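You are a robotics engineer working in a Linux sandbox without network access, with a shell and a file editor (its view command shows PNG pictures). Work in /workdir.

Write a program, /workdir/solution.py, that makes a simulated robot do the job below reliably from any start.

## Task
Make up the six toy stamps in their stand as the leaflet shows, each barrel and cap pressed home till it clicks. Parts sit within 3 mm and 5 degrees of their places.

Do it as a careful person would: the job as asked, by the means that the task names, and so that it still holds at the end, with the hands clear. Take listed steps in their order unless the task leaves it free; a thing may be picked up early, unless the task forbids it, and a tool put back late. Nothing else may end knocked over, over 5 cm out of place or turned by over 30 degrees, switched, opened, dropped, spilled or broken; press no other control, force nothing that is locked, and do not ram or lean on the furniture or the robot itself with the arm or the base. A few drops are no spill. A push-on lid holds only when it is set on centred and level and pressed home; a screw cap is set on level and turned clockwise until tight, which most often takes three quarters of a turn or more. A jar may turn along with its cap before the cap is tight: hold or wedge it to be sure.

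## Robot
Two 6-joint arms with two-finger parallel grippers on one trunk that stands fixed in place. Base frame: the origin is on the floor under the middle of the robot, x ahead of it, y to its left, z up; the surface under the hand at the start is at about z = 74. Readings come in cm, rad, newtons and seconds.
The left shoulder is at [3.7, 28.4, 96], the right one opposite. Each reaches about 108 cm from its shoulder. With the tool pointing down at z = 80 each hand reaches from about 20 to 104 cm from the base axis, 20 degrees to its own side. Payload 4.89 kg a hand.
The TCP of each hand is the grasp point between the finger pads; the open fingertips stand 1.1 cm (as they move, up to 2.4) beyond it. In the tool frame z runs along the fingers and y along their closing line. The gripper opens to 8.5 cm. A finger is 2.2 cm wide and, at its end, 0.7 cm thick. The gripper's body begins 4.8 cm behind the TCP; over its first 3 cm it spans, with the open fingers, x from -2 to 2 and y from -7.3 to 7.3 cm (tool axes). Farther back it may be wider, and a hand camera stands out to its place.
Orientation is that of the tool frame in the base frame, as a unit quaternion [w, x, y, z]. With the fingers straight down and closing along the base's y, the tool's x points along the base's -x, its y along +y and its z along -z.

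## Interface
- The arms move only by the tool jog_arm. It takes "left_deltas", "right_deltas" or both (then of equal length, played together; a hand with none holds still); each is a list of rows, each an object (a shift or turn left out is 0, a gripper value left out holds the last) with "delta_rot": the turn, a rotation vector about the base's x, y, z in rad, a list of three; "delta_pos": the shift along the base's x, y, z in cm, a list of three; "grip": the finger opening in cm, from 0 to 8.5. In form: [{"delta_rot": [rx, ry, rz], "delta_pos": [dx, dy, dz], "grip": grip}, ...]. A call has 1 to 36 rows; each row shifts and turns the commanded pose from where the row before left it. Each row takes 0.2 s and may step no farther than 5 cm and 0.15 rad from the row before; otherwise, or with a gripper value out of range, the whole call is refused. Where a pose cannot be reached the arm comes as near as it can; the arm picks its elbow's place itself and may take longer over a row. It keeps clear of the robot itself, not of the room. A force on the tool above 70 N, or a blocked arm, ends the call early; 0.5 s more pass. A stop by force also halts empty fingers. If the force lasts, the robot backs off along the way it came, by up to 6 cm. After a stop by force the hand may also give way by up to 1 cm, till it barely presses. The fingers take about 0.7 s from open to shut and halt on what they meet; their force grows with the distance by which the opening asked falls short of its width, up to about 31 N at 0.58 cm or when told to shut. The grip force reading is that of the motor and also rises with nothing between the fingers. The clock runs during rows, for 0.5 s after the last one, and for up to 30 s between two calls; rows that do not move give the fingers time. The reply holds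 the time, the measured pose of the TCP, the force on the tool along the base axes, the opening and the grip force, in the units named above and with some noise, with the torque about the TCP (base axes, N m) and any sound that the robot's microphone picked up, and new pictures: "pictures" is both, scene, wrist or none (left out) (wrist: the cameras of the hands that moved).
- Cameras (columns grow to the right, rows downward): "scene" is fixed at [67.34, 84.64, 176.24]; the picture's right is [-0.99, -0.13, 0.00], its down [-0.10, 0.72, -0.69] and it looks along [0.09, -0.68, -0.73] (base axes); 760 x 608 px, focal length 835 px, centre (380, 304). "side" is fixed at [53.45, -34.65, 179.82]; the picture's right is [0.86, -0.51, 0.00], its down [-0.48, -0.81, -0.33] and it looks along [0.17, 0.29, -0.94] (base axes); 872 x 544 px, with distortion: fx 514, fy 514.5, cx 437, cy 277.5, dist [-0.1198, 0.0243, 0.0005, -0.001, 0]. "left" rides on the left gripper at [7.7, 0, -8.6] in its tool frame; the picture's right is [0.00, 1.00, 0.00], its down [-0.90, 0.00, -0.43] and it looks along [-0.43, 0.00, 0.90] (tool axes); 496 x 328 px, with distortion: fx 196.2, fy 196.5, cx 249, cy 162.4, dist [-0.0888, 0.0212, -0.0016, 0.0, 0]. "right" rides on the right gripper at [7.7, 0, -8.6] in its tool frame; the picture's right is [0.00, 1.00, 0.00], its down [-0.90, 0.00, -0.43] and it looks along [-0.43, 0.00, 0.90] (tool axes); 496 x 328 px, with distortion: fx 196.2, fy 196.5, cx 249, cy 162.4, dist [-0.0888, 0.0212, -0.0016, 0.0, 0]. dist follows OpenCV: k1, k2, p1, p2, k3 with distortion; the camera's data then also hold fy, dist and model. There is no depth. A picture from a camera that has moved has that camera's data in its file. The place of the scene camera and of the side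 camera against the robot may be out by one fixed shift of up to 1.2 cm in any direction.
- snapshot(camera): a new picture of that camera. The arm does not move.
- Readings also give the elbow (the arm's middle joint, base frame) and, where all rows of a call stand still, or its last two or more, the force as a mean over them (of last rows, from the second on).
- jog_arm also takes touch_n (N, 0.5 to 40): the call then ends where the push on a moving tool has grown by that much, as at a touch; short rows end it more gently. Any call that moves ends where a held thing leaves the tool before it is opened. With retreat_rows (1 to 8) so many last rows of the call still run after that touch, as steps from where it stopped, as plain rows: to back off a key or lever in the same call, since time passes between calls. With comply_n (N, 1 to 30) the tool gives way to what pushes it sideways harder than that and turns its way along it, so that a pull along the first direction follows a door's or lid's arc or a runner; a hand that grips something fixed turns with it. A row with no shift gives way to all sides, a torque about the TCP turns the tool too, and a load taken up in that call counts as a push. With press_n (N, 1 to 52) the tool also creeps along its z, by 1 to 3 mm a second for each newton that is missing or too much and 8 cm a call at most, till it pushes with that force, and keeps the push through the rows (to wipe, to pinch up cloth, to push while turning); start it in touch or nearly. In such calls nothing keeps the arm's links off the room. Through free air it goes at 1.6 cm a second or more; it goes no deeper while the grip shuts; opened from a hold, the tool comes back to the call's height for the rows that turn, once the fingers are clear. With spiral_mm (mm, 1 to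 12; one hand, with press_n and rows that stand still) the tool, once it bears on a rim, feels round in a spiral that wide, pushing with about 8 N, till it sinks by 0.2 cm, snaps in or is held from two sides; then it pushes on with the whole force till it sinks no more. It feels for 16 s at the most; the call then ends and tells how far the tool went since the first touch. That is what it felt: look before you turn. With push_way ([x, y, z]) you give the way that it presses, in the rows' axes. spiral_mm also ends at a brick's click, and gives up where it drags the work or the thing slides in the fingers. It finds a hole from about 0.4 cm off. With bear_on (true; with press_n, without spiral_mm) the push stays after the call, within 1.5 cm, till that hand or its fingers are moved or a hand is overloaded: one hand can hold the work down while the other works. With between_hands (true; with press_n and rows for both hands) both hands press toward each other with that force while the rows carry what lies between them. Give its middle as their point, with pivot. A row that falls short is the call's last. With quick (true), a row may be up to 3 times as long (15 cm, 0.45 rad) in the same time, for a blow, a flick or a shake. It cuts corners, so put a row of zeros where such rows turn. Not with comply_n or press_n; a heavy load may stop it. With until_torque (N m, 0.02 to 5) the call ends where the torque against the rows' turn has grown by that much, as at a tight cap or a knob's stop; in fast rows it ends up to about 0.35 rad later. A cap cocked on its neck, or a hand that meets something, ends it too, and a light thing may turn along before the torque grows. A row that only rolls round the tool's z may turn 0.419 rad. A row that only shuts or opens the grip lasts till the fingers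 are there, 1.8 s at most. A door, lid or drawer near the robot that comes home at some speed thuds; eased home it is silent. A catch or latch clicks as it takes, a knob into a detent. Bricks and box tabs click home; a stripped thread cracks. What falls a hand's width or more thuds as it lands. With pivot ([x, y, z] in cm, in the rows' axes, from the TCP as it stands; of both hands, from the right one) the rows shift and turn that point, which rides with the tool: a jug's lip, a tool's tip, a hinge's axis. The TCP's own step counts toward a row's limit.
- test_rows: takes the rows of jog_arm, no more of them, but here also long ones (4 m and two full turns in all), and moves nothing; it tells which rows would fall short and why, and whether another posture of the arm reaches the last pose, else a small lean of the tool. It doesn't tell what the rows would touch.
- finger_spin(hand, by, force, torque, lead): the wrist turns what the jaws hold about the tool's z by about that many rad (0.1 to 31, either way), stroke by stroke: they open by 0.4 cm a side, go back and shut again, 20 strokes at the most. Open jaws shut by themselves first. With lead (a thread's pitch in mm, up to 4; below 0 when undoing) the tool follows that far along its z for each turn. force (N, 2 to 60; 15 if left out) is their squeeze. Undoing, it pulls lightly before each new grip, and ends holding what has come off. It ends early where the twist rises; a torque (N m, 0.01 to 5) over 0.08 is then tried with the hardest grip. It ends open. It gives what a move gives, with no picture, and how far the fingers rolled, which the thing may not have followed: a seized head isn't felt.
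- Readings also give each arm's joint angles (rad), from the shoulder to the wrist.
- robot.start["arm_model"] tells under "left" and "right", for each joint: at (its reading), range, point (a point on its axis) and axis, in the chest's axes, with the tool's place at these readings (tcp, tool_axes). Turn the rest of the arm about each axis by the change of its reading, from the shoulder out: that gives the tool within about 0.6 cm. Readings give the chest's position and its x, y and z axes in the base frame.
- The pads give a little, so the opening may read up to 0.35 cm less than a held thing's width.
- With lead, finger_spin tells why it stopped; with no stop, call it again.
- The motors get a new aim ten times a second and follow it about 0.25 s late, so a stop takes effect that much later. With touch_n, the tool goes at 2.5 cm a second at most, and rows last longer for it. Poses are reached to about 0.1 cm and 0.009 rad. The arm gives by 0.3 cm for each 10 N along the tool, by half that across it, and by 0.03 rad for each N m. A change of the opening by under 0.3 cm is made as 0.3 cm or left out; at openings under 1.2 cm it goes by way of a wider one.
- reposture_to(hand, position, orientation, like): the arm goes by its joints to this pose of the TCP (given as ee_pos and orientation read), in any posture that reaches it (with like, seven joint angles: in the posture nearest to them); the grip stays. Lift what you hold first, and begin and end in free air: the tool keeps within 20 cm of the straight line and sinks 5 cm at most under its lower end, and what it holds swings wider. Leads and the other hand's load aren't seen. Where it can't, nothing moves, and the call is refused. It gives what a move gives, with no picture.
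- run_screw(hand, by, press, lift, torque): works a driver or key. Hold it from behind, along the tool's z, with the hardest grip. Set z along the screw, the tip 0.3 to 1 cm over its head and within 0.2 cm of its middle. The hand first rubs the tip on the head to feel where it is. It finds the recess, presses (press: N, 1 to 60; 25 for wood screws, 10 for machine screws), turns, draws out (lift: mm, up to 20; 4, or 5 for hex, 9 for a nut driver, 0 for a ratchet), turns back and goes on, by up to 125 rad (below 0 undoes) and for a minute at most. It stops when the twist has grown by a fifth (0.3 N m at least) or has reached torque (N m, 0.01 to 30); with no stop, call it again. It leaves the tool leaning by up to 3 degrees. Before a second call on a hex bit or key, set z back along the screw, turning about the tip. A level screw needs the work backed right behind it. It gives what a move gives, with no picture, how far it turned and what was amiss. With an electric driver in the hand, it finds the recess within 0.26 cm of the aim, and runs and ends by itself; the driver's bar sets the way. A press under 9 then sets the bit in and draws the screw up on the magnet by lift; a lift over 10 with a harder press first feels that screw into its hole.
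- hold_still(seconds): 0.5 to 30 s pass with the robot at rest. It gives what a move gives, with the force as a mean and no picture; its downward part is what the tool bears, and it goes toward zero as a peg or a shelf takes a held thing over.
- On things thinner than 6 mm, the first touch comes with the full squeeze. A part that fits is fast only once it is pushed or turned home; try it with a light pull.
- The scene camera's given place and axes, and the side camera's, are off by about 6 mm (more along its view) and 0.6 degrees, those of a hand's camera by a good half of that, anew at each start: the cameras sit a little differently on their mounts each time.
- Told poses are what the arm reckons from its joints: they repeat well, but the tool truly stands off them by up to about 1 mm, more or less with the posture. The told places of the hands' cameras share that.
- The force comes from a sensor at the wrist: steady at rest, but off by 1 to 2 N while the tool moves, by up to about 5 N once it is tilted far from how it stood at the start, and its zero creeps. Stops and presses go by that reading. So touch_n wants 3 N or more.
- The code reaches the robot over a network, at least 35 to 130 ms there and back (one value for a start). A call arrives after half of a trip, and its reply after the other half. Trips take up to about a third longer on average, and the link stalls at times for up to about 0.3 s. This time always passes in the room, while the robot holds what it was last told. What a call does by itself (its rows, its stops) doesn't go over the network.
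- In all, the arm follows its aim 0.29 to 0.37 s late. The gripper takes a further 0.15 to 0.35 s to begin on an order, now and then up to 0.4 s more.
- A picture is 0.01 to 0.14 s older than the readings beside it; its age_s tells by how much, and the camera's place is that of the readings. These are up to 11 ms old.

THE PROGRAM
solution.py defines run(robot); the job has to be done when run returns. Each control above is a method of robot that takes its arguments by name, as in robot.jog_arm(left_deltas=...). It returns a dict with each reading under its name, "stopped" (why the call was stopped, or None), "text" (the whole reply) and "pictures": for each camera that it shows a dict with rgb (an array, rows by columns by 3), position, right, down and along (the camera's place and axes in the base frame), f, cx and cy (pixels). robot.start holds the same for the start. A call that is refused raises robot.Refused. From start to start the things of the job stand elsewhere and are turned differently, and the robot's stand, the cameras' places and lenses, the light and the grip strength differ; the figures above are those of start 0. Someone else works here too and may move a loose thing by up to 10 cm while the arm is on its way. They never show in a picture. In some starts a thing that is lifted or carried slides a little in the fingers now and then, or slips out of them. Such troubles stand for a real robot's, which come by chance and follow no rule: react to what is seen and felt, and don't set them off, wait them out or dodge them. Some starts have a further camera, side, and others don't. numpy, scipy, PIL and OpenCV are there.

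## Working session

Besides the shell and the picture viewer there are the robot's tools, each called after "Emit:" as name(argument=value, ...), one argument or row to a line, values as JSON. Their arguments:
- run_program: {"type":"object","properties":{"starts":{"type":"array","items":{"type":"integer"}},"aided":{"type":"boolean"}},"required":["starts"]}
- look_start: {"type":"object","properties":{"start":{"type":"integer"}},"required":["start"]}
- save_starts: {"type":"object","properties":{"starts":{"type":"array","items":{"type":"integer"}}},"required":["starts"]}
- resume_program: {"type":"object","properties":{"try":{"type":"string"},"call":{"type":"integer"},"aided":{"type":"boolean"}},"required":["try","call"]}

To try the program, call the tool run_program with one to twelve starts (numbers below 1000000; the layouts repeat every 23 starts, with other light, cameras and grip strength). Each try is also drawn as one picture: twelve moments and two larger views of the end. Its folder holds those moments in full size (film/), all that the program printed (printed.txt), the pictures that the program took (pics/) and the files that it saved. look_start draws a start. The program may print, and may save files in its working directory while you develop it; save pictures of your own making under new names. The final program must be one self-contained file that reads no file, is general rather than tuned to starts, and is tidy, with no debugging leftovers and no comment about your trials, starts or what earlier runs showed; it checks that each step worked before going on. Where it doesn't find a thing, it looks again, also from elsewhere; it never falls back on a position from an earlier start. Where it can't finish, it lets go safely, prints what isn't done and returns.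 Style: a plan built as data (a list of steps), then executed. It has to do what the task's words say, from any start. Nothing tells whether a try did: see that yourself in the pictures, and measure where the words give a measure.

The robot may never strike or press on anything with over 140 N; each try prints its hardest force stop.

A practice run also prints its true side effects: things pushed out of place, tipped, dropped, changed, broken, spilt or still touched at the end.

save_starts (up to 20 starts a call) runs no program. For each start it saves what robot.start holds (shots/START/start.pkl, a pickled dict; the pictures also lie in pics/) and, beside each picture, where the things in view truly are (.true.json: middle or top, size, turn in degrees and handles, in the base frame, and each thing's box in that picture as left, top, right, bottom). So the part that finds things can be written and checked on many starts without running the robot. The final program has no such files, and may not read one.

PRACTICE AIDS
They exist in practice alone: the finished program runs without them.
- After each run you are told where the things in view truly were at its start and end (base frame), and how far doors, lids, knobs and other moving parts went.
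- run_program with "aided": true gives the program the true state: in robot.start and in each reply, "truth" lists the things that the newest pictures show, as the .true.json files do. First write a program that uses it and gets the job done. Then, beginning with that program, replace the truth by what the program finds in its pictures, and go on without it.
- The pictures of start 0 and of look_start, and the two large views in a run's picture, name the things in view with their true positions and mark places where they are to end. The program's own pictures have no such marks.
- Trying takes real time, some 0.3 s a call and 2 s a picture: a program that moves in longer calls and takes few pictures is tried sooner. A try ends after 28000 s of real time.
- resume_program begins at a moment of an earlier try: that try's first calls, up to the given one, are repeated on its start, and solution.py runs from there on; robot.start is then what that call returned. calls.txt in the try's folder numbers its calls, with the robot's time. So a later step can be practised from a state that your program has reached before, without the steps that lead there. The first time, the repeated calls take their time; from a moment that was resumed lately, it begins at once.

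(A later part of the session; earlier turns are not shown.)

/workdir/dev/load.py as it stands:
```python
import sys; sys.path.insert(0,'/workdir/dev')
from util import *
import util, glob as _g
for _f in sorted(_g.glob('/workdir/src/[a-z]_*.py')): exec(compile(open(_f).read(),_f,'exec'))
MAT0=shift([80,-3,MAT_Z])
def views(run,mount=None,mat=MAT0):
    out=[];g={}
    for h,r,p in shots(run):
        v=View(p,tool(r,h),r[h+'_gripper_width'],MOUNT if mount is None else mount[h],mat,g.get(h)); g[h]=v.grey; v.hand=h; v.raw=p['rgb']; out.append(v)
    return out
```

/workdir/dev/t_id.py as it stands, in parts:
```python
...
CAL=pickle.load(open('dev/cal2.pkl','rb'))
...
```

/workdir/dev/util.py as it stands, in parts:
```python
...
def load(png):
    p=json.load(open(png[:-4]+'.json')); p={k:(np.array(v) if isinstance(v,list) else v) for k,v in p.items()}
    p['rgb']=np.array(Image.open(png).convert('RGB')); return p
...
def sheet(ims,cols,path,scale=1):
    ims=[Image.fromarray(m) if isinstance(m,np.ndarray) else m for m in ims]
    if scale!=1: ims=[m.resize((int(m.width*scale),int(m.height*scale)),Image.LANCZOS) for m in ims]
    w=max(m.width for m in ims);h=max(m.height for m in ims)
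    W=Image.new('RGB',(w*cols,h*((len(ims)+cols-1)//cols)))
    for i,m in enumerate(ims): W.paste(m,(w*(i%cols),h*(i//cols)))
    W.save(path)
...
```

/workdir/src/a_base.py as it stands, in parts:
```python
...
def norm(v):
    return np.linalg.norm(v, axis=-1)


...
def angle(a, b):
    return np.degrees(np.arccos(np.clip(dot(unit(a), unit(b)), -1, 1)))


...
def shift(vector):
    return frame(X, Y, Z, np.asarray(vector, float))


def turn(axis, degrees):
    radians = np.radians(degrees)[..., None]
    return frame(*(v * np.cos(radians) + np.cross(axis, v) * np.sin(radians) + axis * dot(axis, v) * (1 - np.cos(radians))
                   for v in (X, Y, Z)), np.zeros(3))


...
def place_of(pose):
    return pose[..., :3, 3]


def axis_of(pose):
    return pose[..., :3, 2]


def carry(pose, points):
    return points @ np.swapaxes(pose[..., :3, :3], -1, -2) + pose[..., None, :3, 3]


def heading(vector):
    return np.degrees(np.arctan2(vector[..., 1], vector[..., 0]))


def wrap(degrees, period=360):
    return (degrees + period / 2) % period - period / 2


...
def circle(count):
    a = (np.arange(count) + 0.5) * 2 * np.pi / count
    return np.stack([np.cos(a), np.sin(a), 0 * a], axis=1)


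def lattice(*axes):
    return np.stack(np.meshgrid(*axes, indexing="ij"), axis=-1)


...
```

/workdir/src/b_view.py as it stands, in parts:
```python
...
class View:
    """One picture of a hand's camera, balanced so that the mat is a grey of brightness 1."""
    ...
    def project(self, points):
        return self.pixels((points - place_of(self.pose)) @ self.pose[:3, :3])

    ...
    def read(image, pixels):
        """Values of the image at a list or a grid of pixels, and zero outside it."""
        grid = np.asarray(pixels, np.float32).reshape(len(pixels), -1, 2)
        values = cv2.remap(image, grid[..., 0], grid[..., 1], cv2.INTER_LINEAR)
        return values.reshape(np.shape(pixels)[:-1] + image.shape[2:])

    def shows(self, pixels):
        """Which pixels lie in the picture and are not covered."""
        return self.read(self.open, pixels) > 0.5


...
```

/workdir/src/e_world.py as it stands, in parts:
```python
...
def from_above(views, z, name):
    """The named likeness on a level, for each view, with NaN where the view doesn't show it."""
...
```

View /workdir/v/a.png

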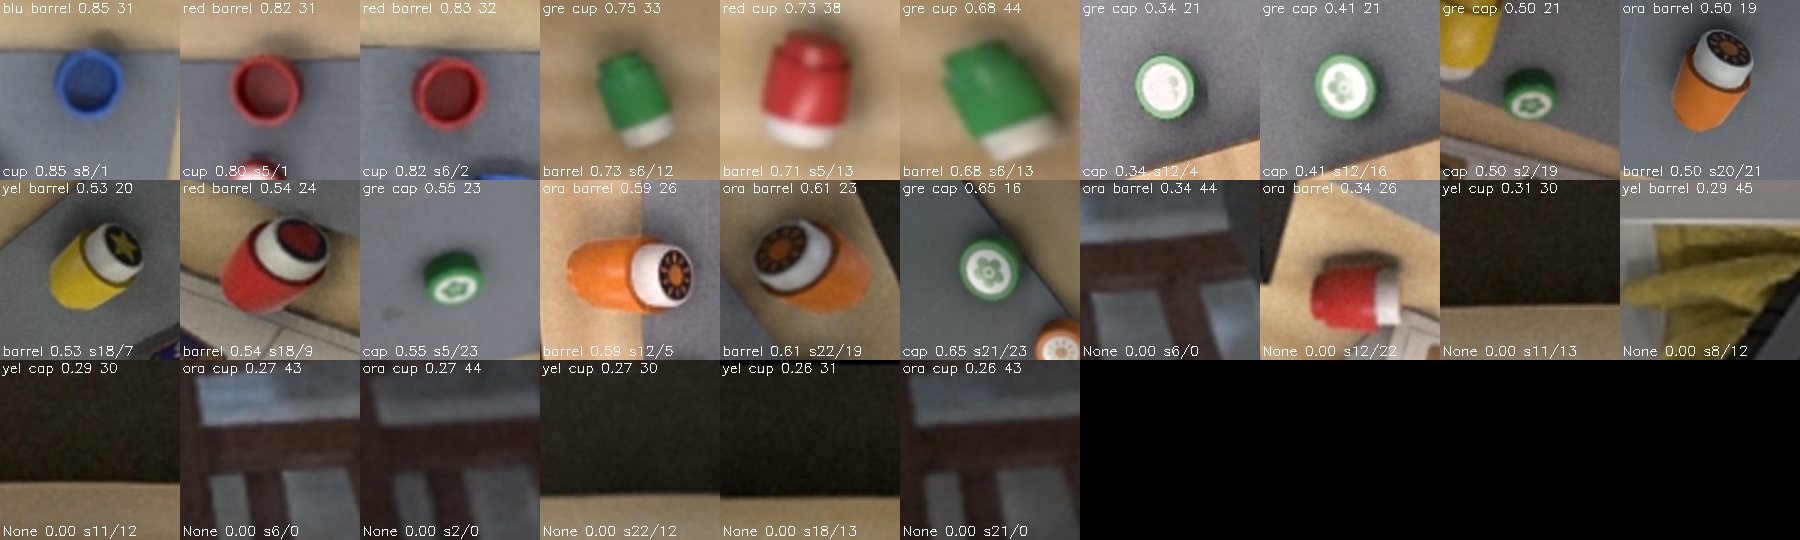

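```bash
cd /workdir; cat > dev/t_cl.py <<'E'
__name__='x'
exec(open('/workdir/dev/t_id.py').read())
ims=[]
for i in (2,12,18,20):
    M,St,mat=CAL[i]; V=views(f'005_start{i}',M,mat)
    S=[v for h in('left','right') for v in [w for w in V if w.hand==h][:7]]
    P=np.dstack([COARSE,np.full(COARSE.shape[:2],TABLE_Z)]); tot=cnt=0
    for v in S:
        px=v.project(P); ok=v.shows(px)[...,None]; tot=tot+ok*v.read(v.rgb,px); cnt=cnt+ok
    a=(tot/np.maximum(cnt,1)*100).clip(0,255).astype('u1')
    w=from_above(S,TABLE_Z,'white'); wood=from_above(S,TABLE_Z,'wood')
    b=np.dstack([w.mean(0).filled(0),wood.max(0).filled(0),(cnt[...,0]==0)*.5])*255
    ims+= [a[::-1,::-1],b.astype('u1')[::-1,::-1]]
sheet(ims,4,'v/a.png',1.6)
E
python dev/t_cl.py
```

```text
(no output)
```

View /workdir/v/a.png

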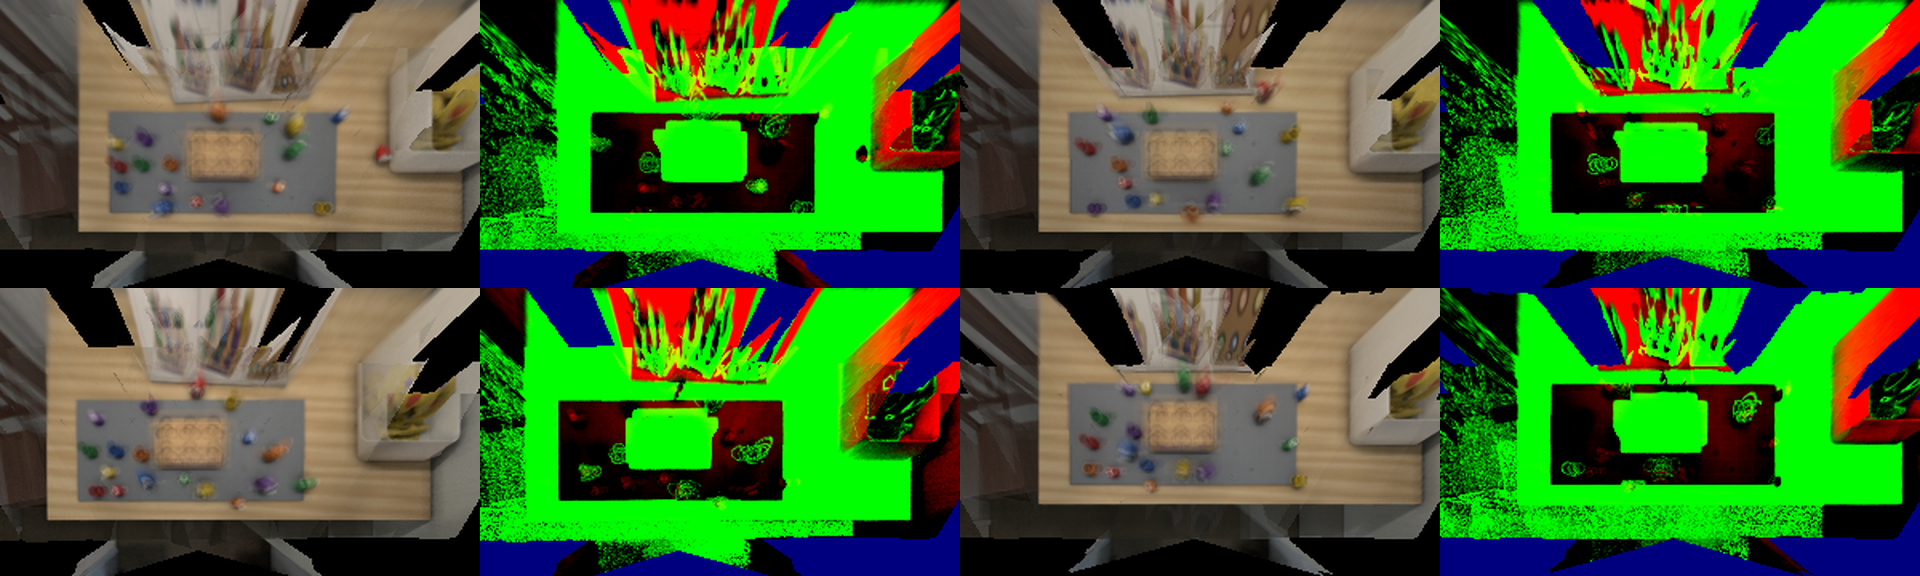

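```bash
cd /workdir; cat > dev/t_lab.py <<'E'
__name__='x'
exec(open('/workdir/dev/t_id.py').read())
R=pickle.load(open('dev/id0.pkl','rb'))+pickle.load(open('dev/id1.pkl','rb'))
out=[]
for i in COLL:
    M,St,mat=CAL[i]; V=views(f'005_start{i}',M,mat)
    for r in R:
        g=r['g']
        if r['i']!=i or not g or max(g,key=lambda k:g[k][0])!='cap' or r['whole']<.9 or r['rng']>26 or (g['cap'][0]<.3) or (r['col']!='purple' and r['true']!='cap'): continue
        v=V[r['k']]; P=g['cap'][1]
        if angle(axis_of(P),Z)>3 or (r['col']!='purple' and r['t']['tilt']>0): continue
        P=shift(place_of(P))@turn(Z,r['t']['yaw']+90 if r['col']!='purple' else 0)
        st=np.linspace(-1.3,1.3,105); G=lattice(-st,-st)
        im=v.read(v.rgb,v.project(carry(P,np.dstack([G,np.full(G.shape[:2],.69)]))))
        out.append(dict(col=r['col'],im=im,rng=r['rng'],v=v,P=P,i=i))
for o in out: o['v'].maps={}; 
ims=[];avg={}
def ink(im): a=im.min(2); m=norm(G)<1; return (a-a[m].mean())/a[m].std()
rot=lambda a,d:cv2.warpAffine(a,cv2.getRotationMatrix2D((52,52),d,1),(105,105))
for col in HUES:
    L=sorted([o for o in out if o['col']==col],key=lambda o:o['rng']); m=norm(G)<1
    if col=='purple':
        ref=ink(L[0]['im']); d=max(range(360),key=lambda d:(rot(ref,d)*rot(ref,d)[:,::-1])[m].sum()); ref=rot(ref,d)
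        for _ in range(2):
            A=[rot(ink(o['im']),max(range(0,360,2),key=lambda d:(rot(ink(o['im']),d)*ref)[m].sum())) for o in L]; ref=np.mean(A,0)
    else: A=[ink(o['im']) for o in L]
    avg[col]=np.mean(A[:max(4,len(A)//2)],0); print(col,len(L))
    ims.append(np.dstack([(avg[col]*60+128).clip(0,255).astype('u1')]*3))
sheet(ims,6,'v/a.png',3); pickle.dump(avg,open('dev/labels.pkl','wb')); pickle.dump([dict(o,v={k:w for k,w in vars(o['v']).items() if k in('rgb','pose','lens','dist','open')}) for o in out][::2],open('dev/caps.pkl','wb'))
E
python dev/t_lab.py
```

```text
red 43
orange 28
yellow 33
green 45
blue 30
purple 21
```

View /workdir/v/a.png

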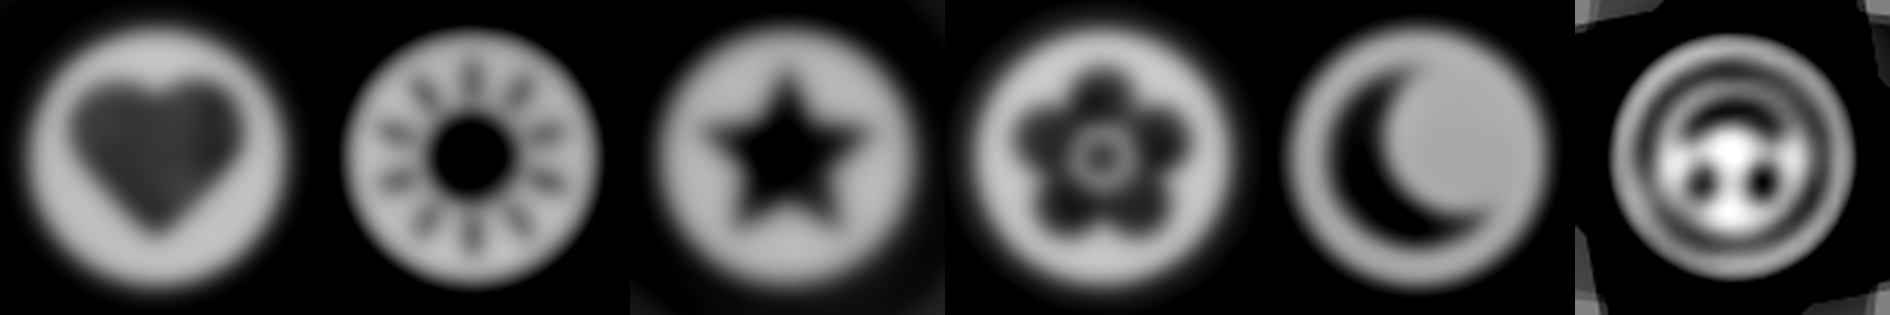

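```bash
cd /workdir; cat > src/d_label.py <<'E'
# ----------------------------------------------------------------------------- the pictures on the caps

# Each picture says where it has ink. Points are complex, the real axis is up and the imaginary one is left.
LABEL_RADIUS, LABEL_Z = 1.08, 0.69


def folded(p, count):
    """The point turned and mirrored into the half sector beside the real axis."""
    return np.abs(p) * np.exp(1j * np.radians(np.abs(wrap(np.angle(p, deg=True), 360 / count))))


def heart(p):
    p = folded(p, 1)
    return (np.abs(p - (0.28 + 0.36j)) < 0.39) | (p.real < 0.28) & (p.imag < np.minimum(0.72 + p.real, 0.68))


def sun(p):
    p = folded(p, 10)
    return (np.abs(p) < 0.35) | (np.abs(p.real - 0.68) < 0.16) & (p.imag < 0.06)


def star(p):
    p = folded(p, 5)
    return p.imag < 0.37 * (0.81 - p.real)


def flower(p):
    return (np.abs(folded(p, 5) - 0.47) < 0.3) & (np.abs(p) > 0.27) | (np.abs(p) < 0.15)


def moon(p):
    return (np.abs(p) < 0.78) & (np.abs(p - (0.18 - 0.36j)) > 0.66)


def smiley(p):
    ring, eyes = np.abs(np.abs(p) - 0.78) < 0.06, np.abs(folded(p, 1) - (0.22 + 0.26j)) < 0.12
    return ring | eyes | (np.abs(np.abs(p) - 0.42) < 0.06) & (p.real < -0.17)


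PICTURES = {"red": (heart, 1), "orange": (sun, 10), "yellow": (star, 5),
            "green": (flower, 5), "blue": (moon, 1), "purple": (smiley, 1)}


def symmetry(kind, colour):
    """In how many turns about its axis a part looks the same; a plain round part counts as 30."""
    return PICTURES[colour][1] if kind == "cap" else 30


def read_label(view, colour, pose):
    """The cap's pose turned so that its x points to the top of its picture, and how well the picture matched."""
    radii = np.arange(0.1, 1.16, 0.05)[:, None]
    polar = radii * np.exp(1j * np.radians(np.arange(360)))
    weight = np.broadcast_to(radii, polar.shape) / (360 * radii.sum())

    def standard(values):
        values = values - (weight * values).sum((-2, -1), keepdims=True)
        return values / np.sqrt((weight * values ** 2).sum((-2, -1), keepdims=True) + 1e-9)
    blur = np.r_[circle(6) * 0.04, circle(9) * 0.1, circle(5) * 0.15] @ [1, 1j, 0]
    ink = np.mean([PICTURES[colour][0](polar + b) | (np.abs(polar + b) > LABEL_RADIUS) for b in blur], axis=0)
    offsets = np.arange(-0.12, 0.13, 0.03)
    spots = polar + (lattice(offsets, offsets) @ [1, 1j]).reshape(-1, 1, 1)
    points = np.stack([spots.real, spots.imag, np.full(spots.shape, LABEL_Z)], axis=-1)
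    seen = standard(-view.read(view.rgb.min(2), view.project(carry(pose, points))))
    spectrum = np.fft.rfft(weight * seen) * np.fft.rfft(standard(ink)).conj()
    scores = np.fft.irfft(spectrum.sum(1))
    degrees = np.unravel_index(scores.argmax(), scores.shape)[1]
    return pose @ turn(Z, degrees), scores.max()


E
cat > dev/t_lab2.py <<'E'
exec(open('/workdir/dev/load.py').read())
import time
C=pickle.load(open('dev/caps.pkl','rb'))
for col in HUES:
    E=[];t0=time.time()
    for o in C:
        if o['col']!=col: continue
        v=View.__new__(View); vars(v).update(o['v']); P,s=read_label(v,col,o['P']); E.append((wrap(heading((inv(o['P'])@P)[:,0]),360/symmetry('cap',col)),s,o['rng'],o['i']))
    E=np.array(E); E=E[np.argsort(E[:,2])] if col!='purple' else E
    print(col,round((time.time()-t0)/len(E),3),E[:,0].round().astype(int).tolist(),np.sort(E[:,1])[[0,1,len(E)//2]].round(2), E[:,3] if col=='purple' else '')
E
python dev/t_lab2.py
```

```text
red 0.234 [0, -1, 3, 0, -1, 0, -123, 0, 0, -1, 0, -1, -1, 0, 0, -1, -1, 1, 0, -1, -2, -1, 1] [0.71 0.89 0.97] 
orange 0.22 [-1, 0, -1, 0, 0, 0, 1, 1, 0, 1, 1, 0, 0, 0, 0] [0.77 0.8  0.9 ] 
yellow 0.229 [0, 0, 0, -1, 0, 0, -1, 0, 0, 1, 0, 0] [0.92 0.93 0.97] 
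green 0.215 [0, 0, 1, 0, 0, 1, 0, 0, 0, 0, 0, 0, 0, 1, 0, 1, 0, 0, 0, 0, 0] [0.7  0.91 0.96] 
blue 0.224 [0, 2, -2, -2, -2, 1, 16, 1, 0, 0, -2, 0, 0, 2, -1, 0, -2, -1, -4] [0.9  0.94 0.98] 
purple 0.249 [-132, -129, 101, -46, -40, 107, -62, -81, -13, -13] [0.72 0.74 0.85] [ 2.  2.  6. 11. 12. 16. 18. 20. 21. 21.]
```

```bash
cd /workdir; python - <<'E'
s=open('src/d_label.py').read()
s=s.replace('''    spots = polar + (lattice(offsets, offsets) @ [1, 1j]).reshape(-1, 1, 1)
    points = np.stack([spots.real, spots.imag, np.full(spots.shape, LABEL_Z)], axis=-1)
    seen = standard(-view.read(view.rgb.min(2), view.project(carry(pose, points))))
''','''    centres = view.project(carry(pose, lattice(offsets, offsets, [LABEL_Z]).reshape(-1, 3)))
    pixels = view.project(carry(pose, np.dstack([polar.real, polar.imag, np.full(polar.shape, LABEL_Z)])))
    seen = standard(-view.read(view.rgb.min(2), pixels + (centres - centres.mean(0))[:, None, None]))
''')
open('src/d_label.py','w').write(s)
E
cat > dev/t_lab3.py <<'E'
exec(open('/workdir/dev/load.py').read())
from scipy.optimize import minimize
C=pickle.load(open('dev/caps.pkl','rb')); ims=[]
for o in C:
    v=View.__new__(View); vars(v).update(o['v']); P,s=read_label(v,o['col'],o['P']); e=wrap(heading((inv(o['P'])@P)[:,0]),360/symmetry('cap',o['col']))
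    if (abs(e)>2.5 and o['col']!='purple') or s<.76: ims.append((o['im']*90).clip(0,255).astype('u1')); print(o['col'],o['i'],round(e),round(s,2),round(o['rng']))
sheet(ims,10,'v/a.png',1.8)
a=pickle.load(open('dev/labels.pkl','rb'))['purple'][::-1,::-1]; st=np.linspace(-1.3,1.3,105); p=lattice(-st,-st)@[1,1j]; m=np.abs(p)<1.15; sg=lambda d:1/(1+np.exp(d/.015))
def f(q):
    t=np.maximum.reduce([sg(np.abs(np.abs(p)-q[0])-q[1]),sg(np.abs(folded(p,1)-(q[2]+1j*q[3]))-q[4]),sg(np.abs(np.abs(p-q[8])-q[5])-q[6])*sg(p.real+q[7]),sg(1.08-np.abs(p))]); t=cv2.GaussianBlur(t,(0,0),q[9]*40); return np.corrcoef(t[m],a[m])[0,1]
r=minimize(f,[.78,.06,.22,.26,.12,.42,.06,.17,0,.09],method='Powell'); print(r.x.round(2),r.fun)
E
python dev/t_lab3.py
```

```text
purple 2 -131 0.72 23
red 2 -123 0.71 19
blue 5 -4 0.96 26
blue 6 16 0.9 20
red 18 3 0.89 17
purple 20 -79 0.74 24
green 21 1 0.7 18Traceback (most recent call last):
  File "/workdir/dev/t_lab3.py", line 11, in <module>
    r=minimize(f,[.78,.06,.22,.26,.12,.42,.06,.17,0,.09],method='Powell'); print(r.x.round(2),r.fun)
    res = _minimize_powell(fun, x0, args, callback, bounds, **options)
    fval, x, direc1 = _linesearch_powell(func, x, direc1,
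                      ~~~~~~~~~~~~~~~~~~^^^^^^^^^^^^^^^^^
                                         tol=xtol * 100,
                                         ^^^^^^^^^^^^^^^
                                         lower_bound=lower_bound,
                                         ^^^^^^^^^^^^^^^^^^^^^^^^
                                         upper_bound=upper_bound,
                                         ^^^^^^^^^^^^^^^^^^^^^^^^
                                         fval=fval)
                                         ^^^^^^^^^^
    res = _recover_from_bracket_error(_minimize_scalar_brent,
                                      myfunc, None, tuple(), xtol=tol)
    res = solver(fun, bracket, args, **options)
    brent.optimize()
    ~~~~~~~~~~~~~~^^
    xa, xb, xc, fa, fb, fc, funcalls = self.get_bracket_info()
                                       ~~~~~~~~~~~~~~~~~~~~~^^
    xa, xb, xc, fa, fb, fc, funcalls = bracket(func, args=args)
                                       ~~~~~~~^^^^^^^^^^^^^^^^^
    fc = func(*((xc,) + args))
    return func(p + alpha*xi)
    fx = function(np.copy(x), *(wrapper_args + args))
  File "/workdir/dev/t_lab3.py", line 10, in f
    t=np.maximum.reduce([sg(np.abs(np.abs(p)-q[0])-q[1]),sg(np.abs(folded(p,1)-(q[2]+1j*q[3]))-q[4]),sg(np.abs(np.abs(p-q[8])-q[5])-q[6])*sg(p.real+q[7]),sg(1.08-np.abs(p))]); t=cv2.GaussianBlur(t,(0,0),q[9]*40); return np.corrcoef(t[m],a[m])[0,1]
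                                                                                                                                                                                  ~~~~~~~~~~~~~~~~^^^^^^^^^^^^^^^^^
cv2.error: OpenCV(4.12.0) /io/opencv/modules/imgproc/src/smooth.dispatch.cpp:293: error: (-215:Assertion failed) ksize.width > 0 && ksize.width % 2 == 1 && ksize.height > 0 && ksize.height % 2 == 1 in function 'createGaussianKernels'
```

View /workdir/v/a.png

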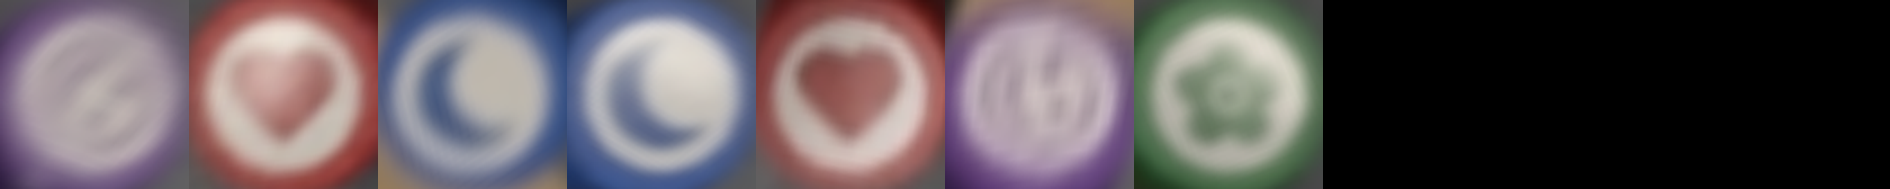

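```bash
cd /workdir; python - <<'E'
s=open('src/d_label.py').read()
s=s.replace('''        values = values - (weight * values).sum((-2, -1), keepdims=True)
''','''        """Without mean and slope, which light and glare set, and scaled to unit power."""
        for trend in (np.ones(polar.shape), polar.real, polar.imag):
            values = values - trend * (weight * trend * values).sum((-2, -1), keepdims=True) / (weight * trend ** 2).sum()
''').replace('-view.read(view.rgb.min(2), ','view.read(0.5 * view.rgb.max(2) - view.rgb.min(2), ')
open('src/d_label.py','w').write(s)
s=open('dev/t_lab3.py').read()
s=s.replace("q[9]*40","abs(q[9])*40+.1").replace("method='Powell'","method='Nelder-Mead',options=dict(maxiter=3000)")
open('dev/t_lab3.py','w').write(s)
E
python dev/t_lab2.py; python dev/t_lab3.py | tail -1
```

```text
red 0.094 [0, -1, -1, 0, -1, 0, 3, 0, 0, 0, -1, -2, -1, 0, 0, -1, -2, 1, 0, -1, -3, -1, -2] [0.78 0.91 0.96] 
orange 0.091 [0, 0, -1, 0, 0, 0, 1, 1, 0, 1, 1, 0, 0, 0, -1] [0.79 0.8  0.88] 
yellow 0.089 [0, 0, 0, -1, 0, 0, -1, 0, 0, 1, 0, 0] [0.9  0.91 0.96] 
green 0.076 [0, 0, 1, 0, 0, 1, 0, 0, 0, 0, 0, 0, 0, 0, 0, 1, 0, 0, 0, 0, 0] [0.84 0.89 0.95] 
blue 0.058 [-1, 1, -1, -1, -3, 0, 8, 3, -1, 0, -1, -1, -2, 3, -1, -2, -2, 0, -4] [0.88 0.9  0.96] 
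purple 0.061 [-131, -129, 101, -46, -40, 107, -63, -81, -12, -13] [0.7  0.72 0.82] [ 2.  2.  6. 11. 12. 16. 18. 20. 21. 21.]
[ 0.75  0.05  0.22  0.25  0.11  0.41  0.06  0.12 -0.    0.11] -0.9926878535134831
```

```bash
cd /workdir; python - <<'E'
s=open('src/d_label.py').read()
s=s[:s.index('def read_label')]+'''def read_label(view, colour, pose):
    """The cap's pose turned so that its x points to the top of its picture, and how well the picture matched."""
    steps = np.linspace(-1.6, 1.6, 81)
    flat = lattice(steps, steps) @ [1, 1j]
    polar = np.arange(0.1, 1.16, 0.05)[:, None] * np.exp(1j * np.radians(np.arange(360)))

    def rings(image, centres):
        """The image's detail, free of shading and glare, on rings round each centre, at unit power."""
        detail = image - cv2.GaussianBlur(image, (0, 0), 5)
        index = (polar + centres.reshape(-1, 1, 1) - flat[0, 0]) / (steps[1] - steps[0])
        values = View.read(detail, np.stack([index.imag, index.real], axis=-1)) * np.sqrt(np.abs(polar))
        return np.fft.rfft(values / np.sqrt((values ** 2).sum((1, 2), keepdims=True) + 1e-9))
    drawn = (PICTURES[colour][0](flat) | (np.abs(flat) > LABEL_RADIUS)).astype(np.float32)
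    rgb = view.read(view.rgb, view.project(carry(pose, lattice(steps, steps, [LABEL_Z])[:, :, 0])))
    offsets = np.arange(-0.12, 0.13, 0.03)
    seen = rings(0.5 * rgb.max(2) - rgb.min(2), lattice(offsets, offsets) @ [1, 1j])
    scores = np.fft.irfft((seen * rings(cv2.GaussianBlur(drawn, (0, 0), 2.2), np.zeros(1)).conj()).sum(1))
    return pose @ turn(Z, np.unravel_index(scores.argmax(), scores.shape)[1]), scores.max()


'''
s=s.replace('''np.abs(np.abs(p) - 0.78) < 0.06, np.abs(folded(p, 1) - (0.22 + 0.26j)) < 0.12''','''np.abs(np.abs(p) - 0.75) < 0.05, np.abs(folded(p, 1) - (0.22 + 0.25j)) < 0.11''').replace("(np.abs(np.abs(p) - 0.42) < 0.06) & (p.real < -0.17)","(np.abs(np.abs(p) - 0.41) < 0.06) & (p.real < -0.12)")
open('src/d_label.py','w').write(s)
E
python dev/t_lab2.py
```

```text
red 0.054 [0, 0, 1, -1, -1, 0, 0, -1, 0, 0, -1, 1, 0, 0, 0, -1, -1, 1, 0, 0, 0, 1, 1] [0.85 0.89 0.95] 
orange 0.052 [0, -1, -1, 0, 0, 0, 1, 1, 0, 1, 1, 0, 0, 0, 0] [0.7  0.73 0.87] 
yellow 0.04 [0, 0, 0, -1, 0, 0, -1, 0, 0, 1, 0, 0] [0.85 0.86 0.94] 
green 0.034 [0, 0, 1, 0, 0, 1, 0, 0, 0, 0, 0, 0, 0, 0, 1, 1, 0, -1, 0, 0, 0] [0.9  0.91 0.97] 
blue 0.033 [-2, 2, -2, -2, 0, 0, 0, -5, 0, -2, -1, 0, 0, -5, -3, 0, -4, -7, -5] [0.88 0.91 0.96] 
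purple 0.034 [-128, -129, 101, -45, -38, 107, -63, -78, -12, -13] [0.78 0.79 0.9 ] [ 2.  2.  6. 11. 12. 16. 18. 20. 21. 21.]
```

```bash
cd /workdir; cat > dev/t_lab3.py <<'E'
exec(open('/workdir/dev/load.py').read())
from scipy.optimize import minimize
a=pickle.load(open('dev/labels.pkl','rb'))['blue']; st=np.linspace(-1.3,1.3,105); p=lattice(-st,-st)@[1,1j]; m=np.abs(p)<1.15; sg=lambda d:1/(1+np.exp(np.clip(d/.015,-30,30)))
def f(q):
    P=p-q[6]-1j*q[7]
    t=np.maximum(sg(np.abs(P)-q[0])*sg(q[1]-np.abs(P-q[2]-1j*q[3])),sg(q[5]-np.abs(P))); t=cv2.GaussianBlur(t,(0,0),abs(q[4])*40+.1); return np.corrcoef(t[m],a[m])[0,1]
r=minimize(f,[.78,.66,.18,-.36,.1,1.08,0.01,0.01],method='Nelder-Mead',options=dict(maxiter=4000)); print(r.x.round(3),r.fun)
E
python dev/t_lab3.py
```

```text
[ 7.440e-01  6.710e-01  1.860e-01 -3.580e-01  7.400e-02  1.076e+00
  1.000e-03 -9.000e-03] -0.9972261879281845
```

```bash
cd /workdir; sed -i 's/(np.abs(p) < 0.78) & (np.abs(p - (0.18 - 0.36j)) > 0.66)/(np.abs(p) < 0.745) \& (np.abs(p - (0.186 - 0.358j)) > 0.67)/' src/d_label.py; python dev/t_lab2.py | grep blue
```

```text
blue 0.035 [-4, 2, -3, -3, -3, 0, 1, -4, -1, -3, -4, -2, -2, -5, -3, 0, -4, -6, -6] [0.91 0.93 0.97] 
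```

```bash
cd /workdir; python - <<'E'
s=open('src/d_label.py').read()
s=s.replace("np.linspace(-1.6, 1.6, 81)","np.linspace(-1.6, 1.6, 161)").replace("(0, 0), 5)","(0, 0), 11)")
s=s[:s.index("    offsets = np.arange(-0.12")]+'''    ink, wanted = 0.5 * rgb.max(2) - rgb.min(2), rings(cv2.GaussianBlur(drawn, (0, 0), 4), np.zeros(1))
    centre = 0
    for step in (0.04, 0.01):
        centres = centre + step * (lattice(np.arange(-3, 4), np.arange(-3, 4)) @ [1, 1j]).ravel()
        scores = np.fft.irfft((rings(ink, centres) * wanted.conj()).sum(1))
        best, degrees = np.unravel_index(scores.argmax(), scores.shape)
        centre = centres[best]
    return pose @ turn(Z, degrees), scores.max()


'''
open('src/d_label.py','w').write(s)
E
python dev/t_lab2.py
```

```text
red 0.04 [0, 0, 1, 0, -1, -1, 1, -1, 0, 0, -1, 0, 0, 0, 1, -1, -1, 1, 0, 0, 0, 1, 0] [0.85 0.88 0.95] 
orange 0.041 [0, 0, -1, 0, 0, 0, 1, 1, 0, 1, 1, 0, 0, 0, 0] [0.7  0.73 0.86] 
yellow 0.04 [0, 0, 0, -1, 0, 0, -1, 0, 0, 1, 0, 0] [0.85 0.85 0.93] 
green 0.042 [0, 0, 1, 0, 0, 1, 0, 0, 0, 0, 0, 0, 0, 0, 0, 1, 0, -1, 0, -1, 0] [0.9  0.91 0.96] 
blue 0.044 [-3, 0, -2, -2, -3, 1, 3, -4, -1, -2, -3, -1, -3, -4, -4, 1, -5, -5, -5] [0.91 0.93 0.98] 
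purple 0.052 [-130, -130, 101, -46, -39, 106, -63, -79, -13, -13] [0.75 0.77 0.89] [ 2.  2.  6. 11. 12. 16. 18. 20. 21. 21.]
```

```bash
cd /workdir; for r in 0.96 0.9; do sed -i "s/np.arange(0.1, [0-9.]*, 0.05)/np.arange(0.1, $r, 0.05)/" src/d_label.py; python dev/t_lab2.py; done
```

```text
red 0.047 [0, -1, 0, 0, 0, 0, 1, -1, -1, 0, -1, 0, -1, -1, 0, 0, -1, 1, 0, 0, -1, 0, 0] [0.86 0.9  0.95] 
orange 0.048 [0, -1, -1, 0, 0, 0, 1, 1, 0, 1, 1, 0, 0, 0, 0] [0.71 0.74 0.85] 
yellow 0.047 [0, 0, 0, -1, 0, 0, -1, 0, 0, 1, 0, 0] [0.87 0.87 0.95] 
green 0.05 [0, 0, 1, 0, 0, 1, 0, 0, 0, 0, 0, 0, 0, 0, 0, 1, 0, -1, 0, -1, 0] [0.9  0.92 0.96] 
blue 0.047 [-2, -1, -2, -3, -3, -1, 5, -2, -2, -2, -2, -2, -2, -3, -2, -2, -4, -4, -4] [0.91 0.94 0.99] 
purple 0.051 [-131, -130, 101, -46, -40, 106, -63, -80, -12, -13] [0.71 0.73 0.88] [ 2.  2.  6. 11. 12. 16. 18. 20. 21. 21.]
red 0.043 [0, -1, 0, 0, 0, 0, 0, -1, -1, 0, -1, 0, -1, -1, 0, 0, 0, 1, 0, 0, -1, 0, 0] [0.85 0.88 0.94] 
orange 0.043 [0, -1, -1, 0, 0, 0, 1, 1, 0, 1, 1, 0, 0, 0, 0] [0.61 0.66 0.77] 
yellow 0.044 [0, 0, 0, -1, 0, 0, -1, 0, 0, 1, 0, 0] [0.84 0.86 0.94] 
green 0.047 [0, 0, 1, 0, 0, 1, 0, 0, 0, 0, 0, 0, 0, 0, 0, 1, 0, -1, 0, -1, 0] [0.86 0.89 0.95] 
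blue 0.044 [-2, -1, -3, -3, -3, 0, 5, -1, -2, -2, -2, -2, -2, -2, -2, -2, -3, -2, -3] [0.9  0.93 0.98] 
purple 0.045 [-131, -130, 101, -46, -40, 106, -63, -80, -13, -14] [0.33 0.42 0.74] [ 2.  2.  6. 11. 12. 16. 18. 20. 21. 21.]
```

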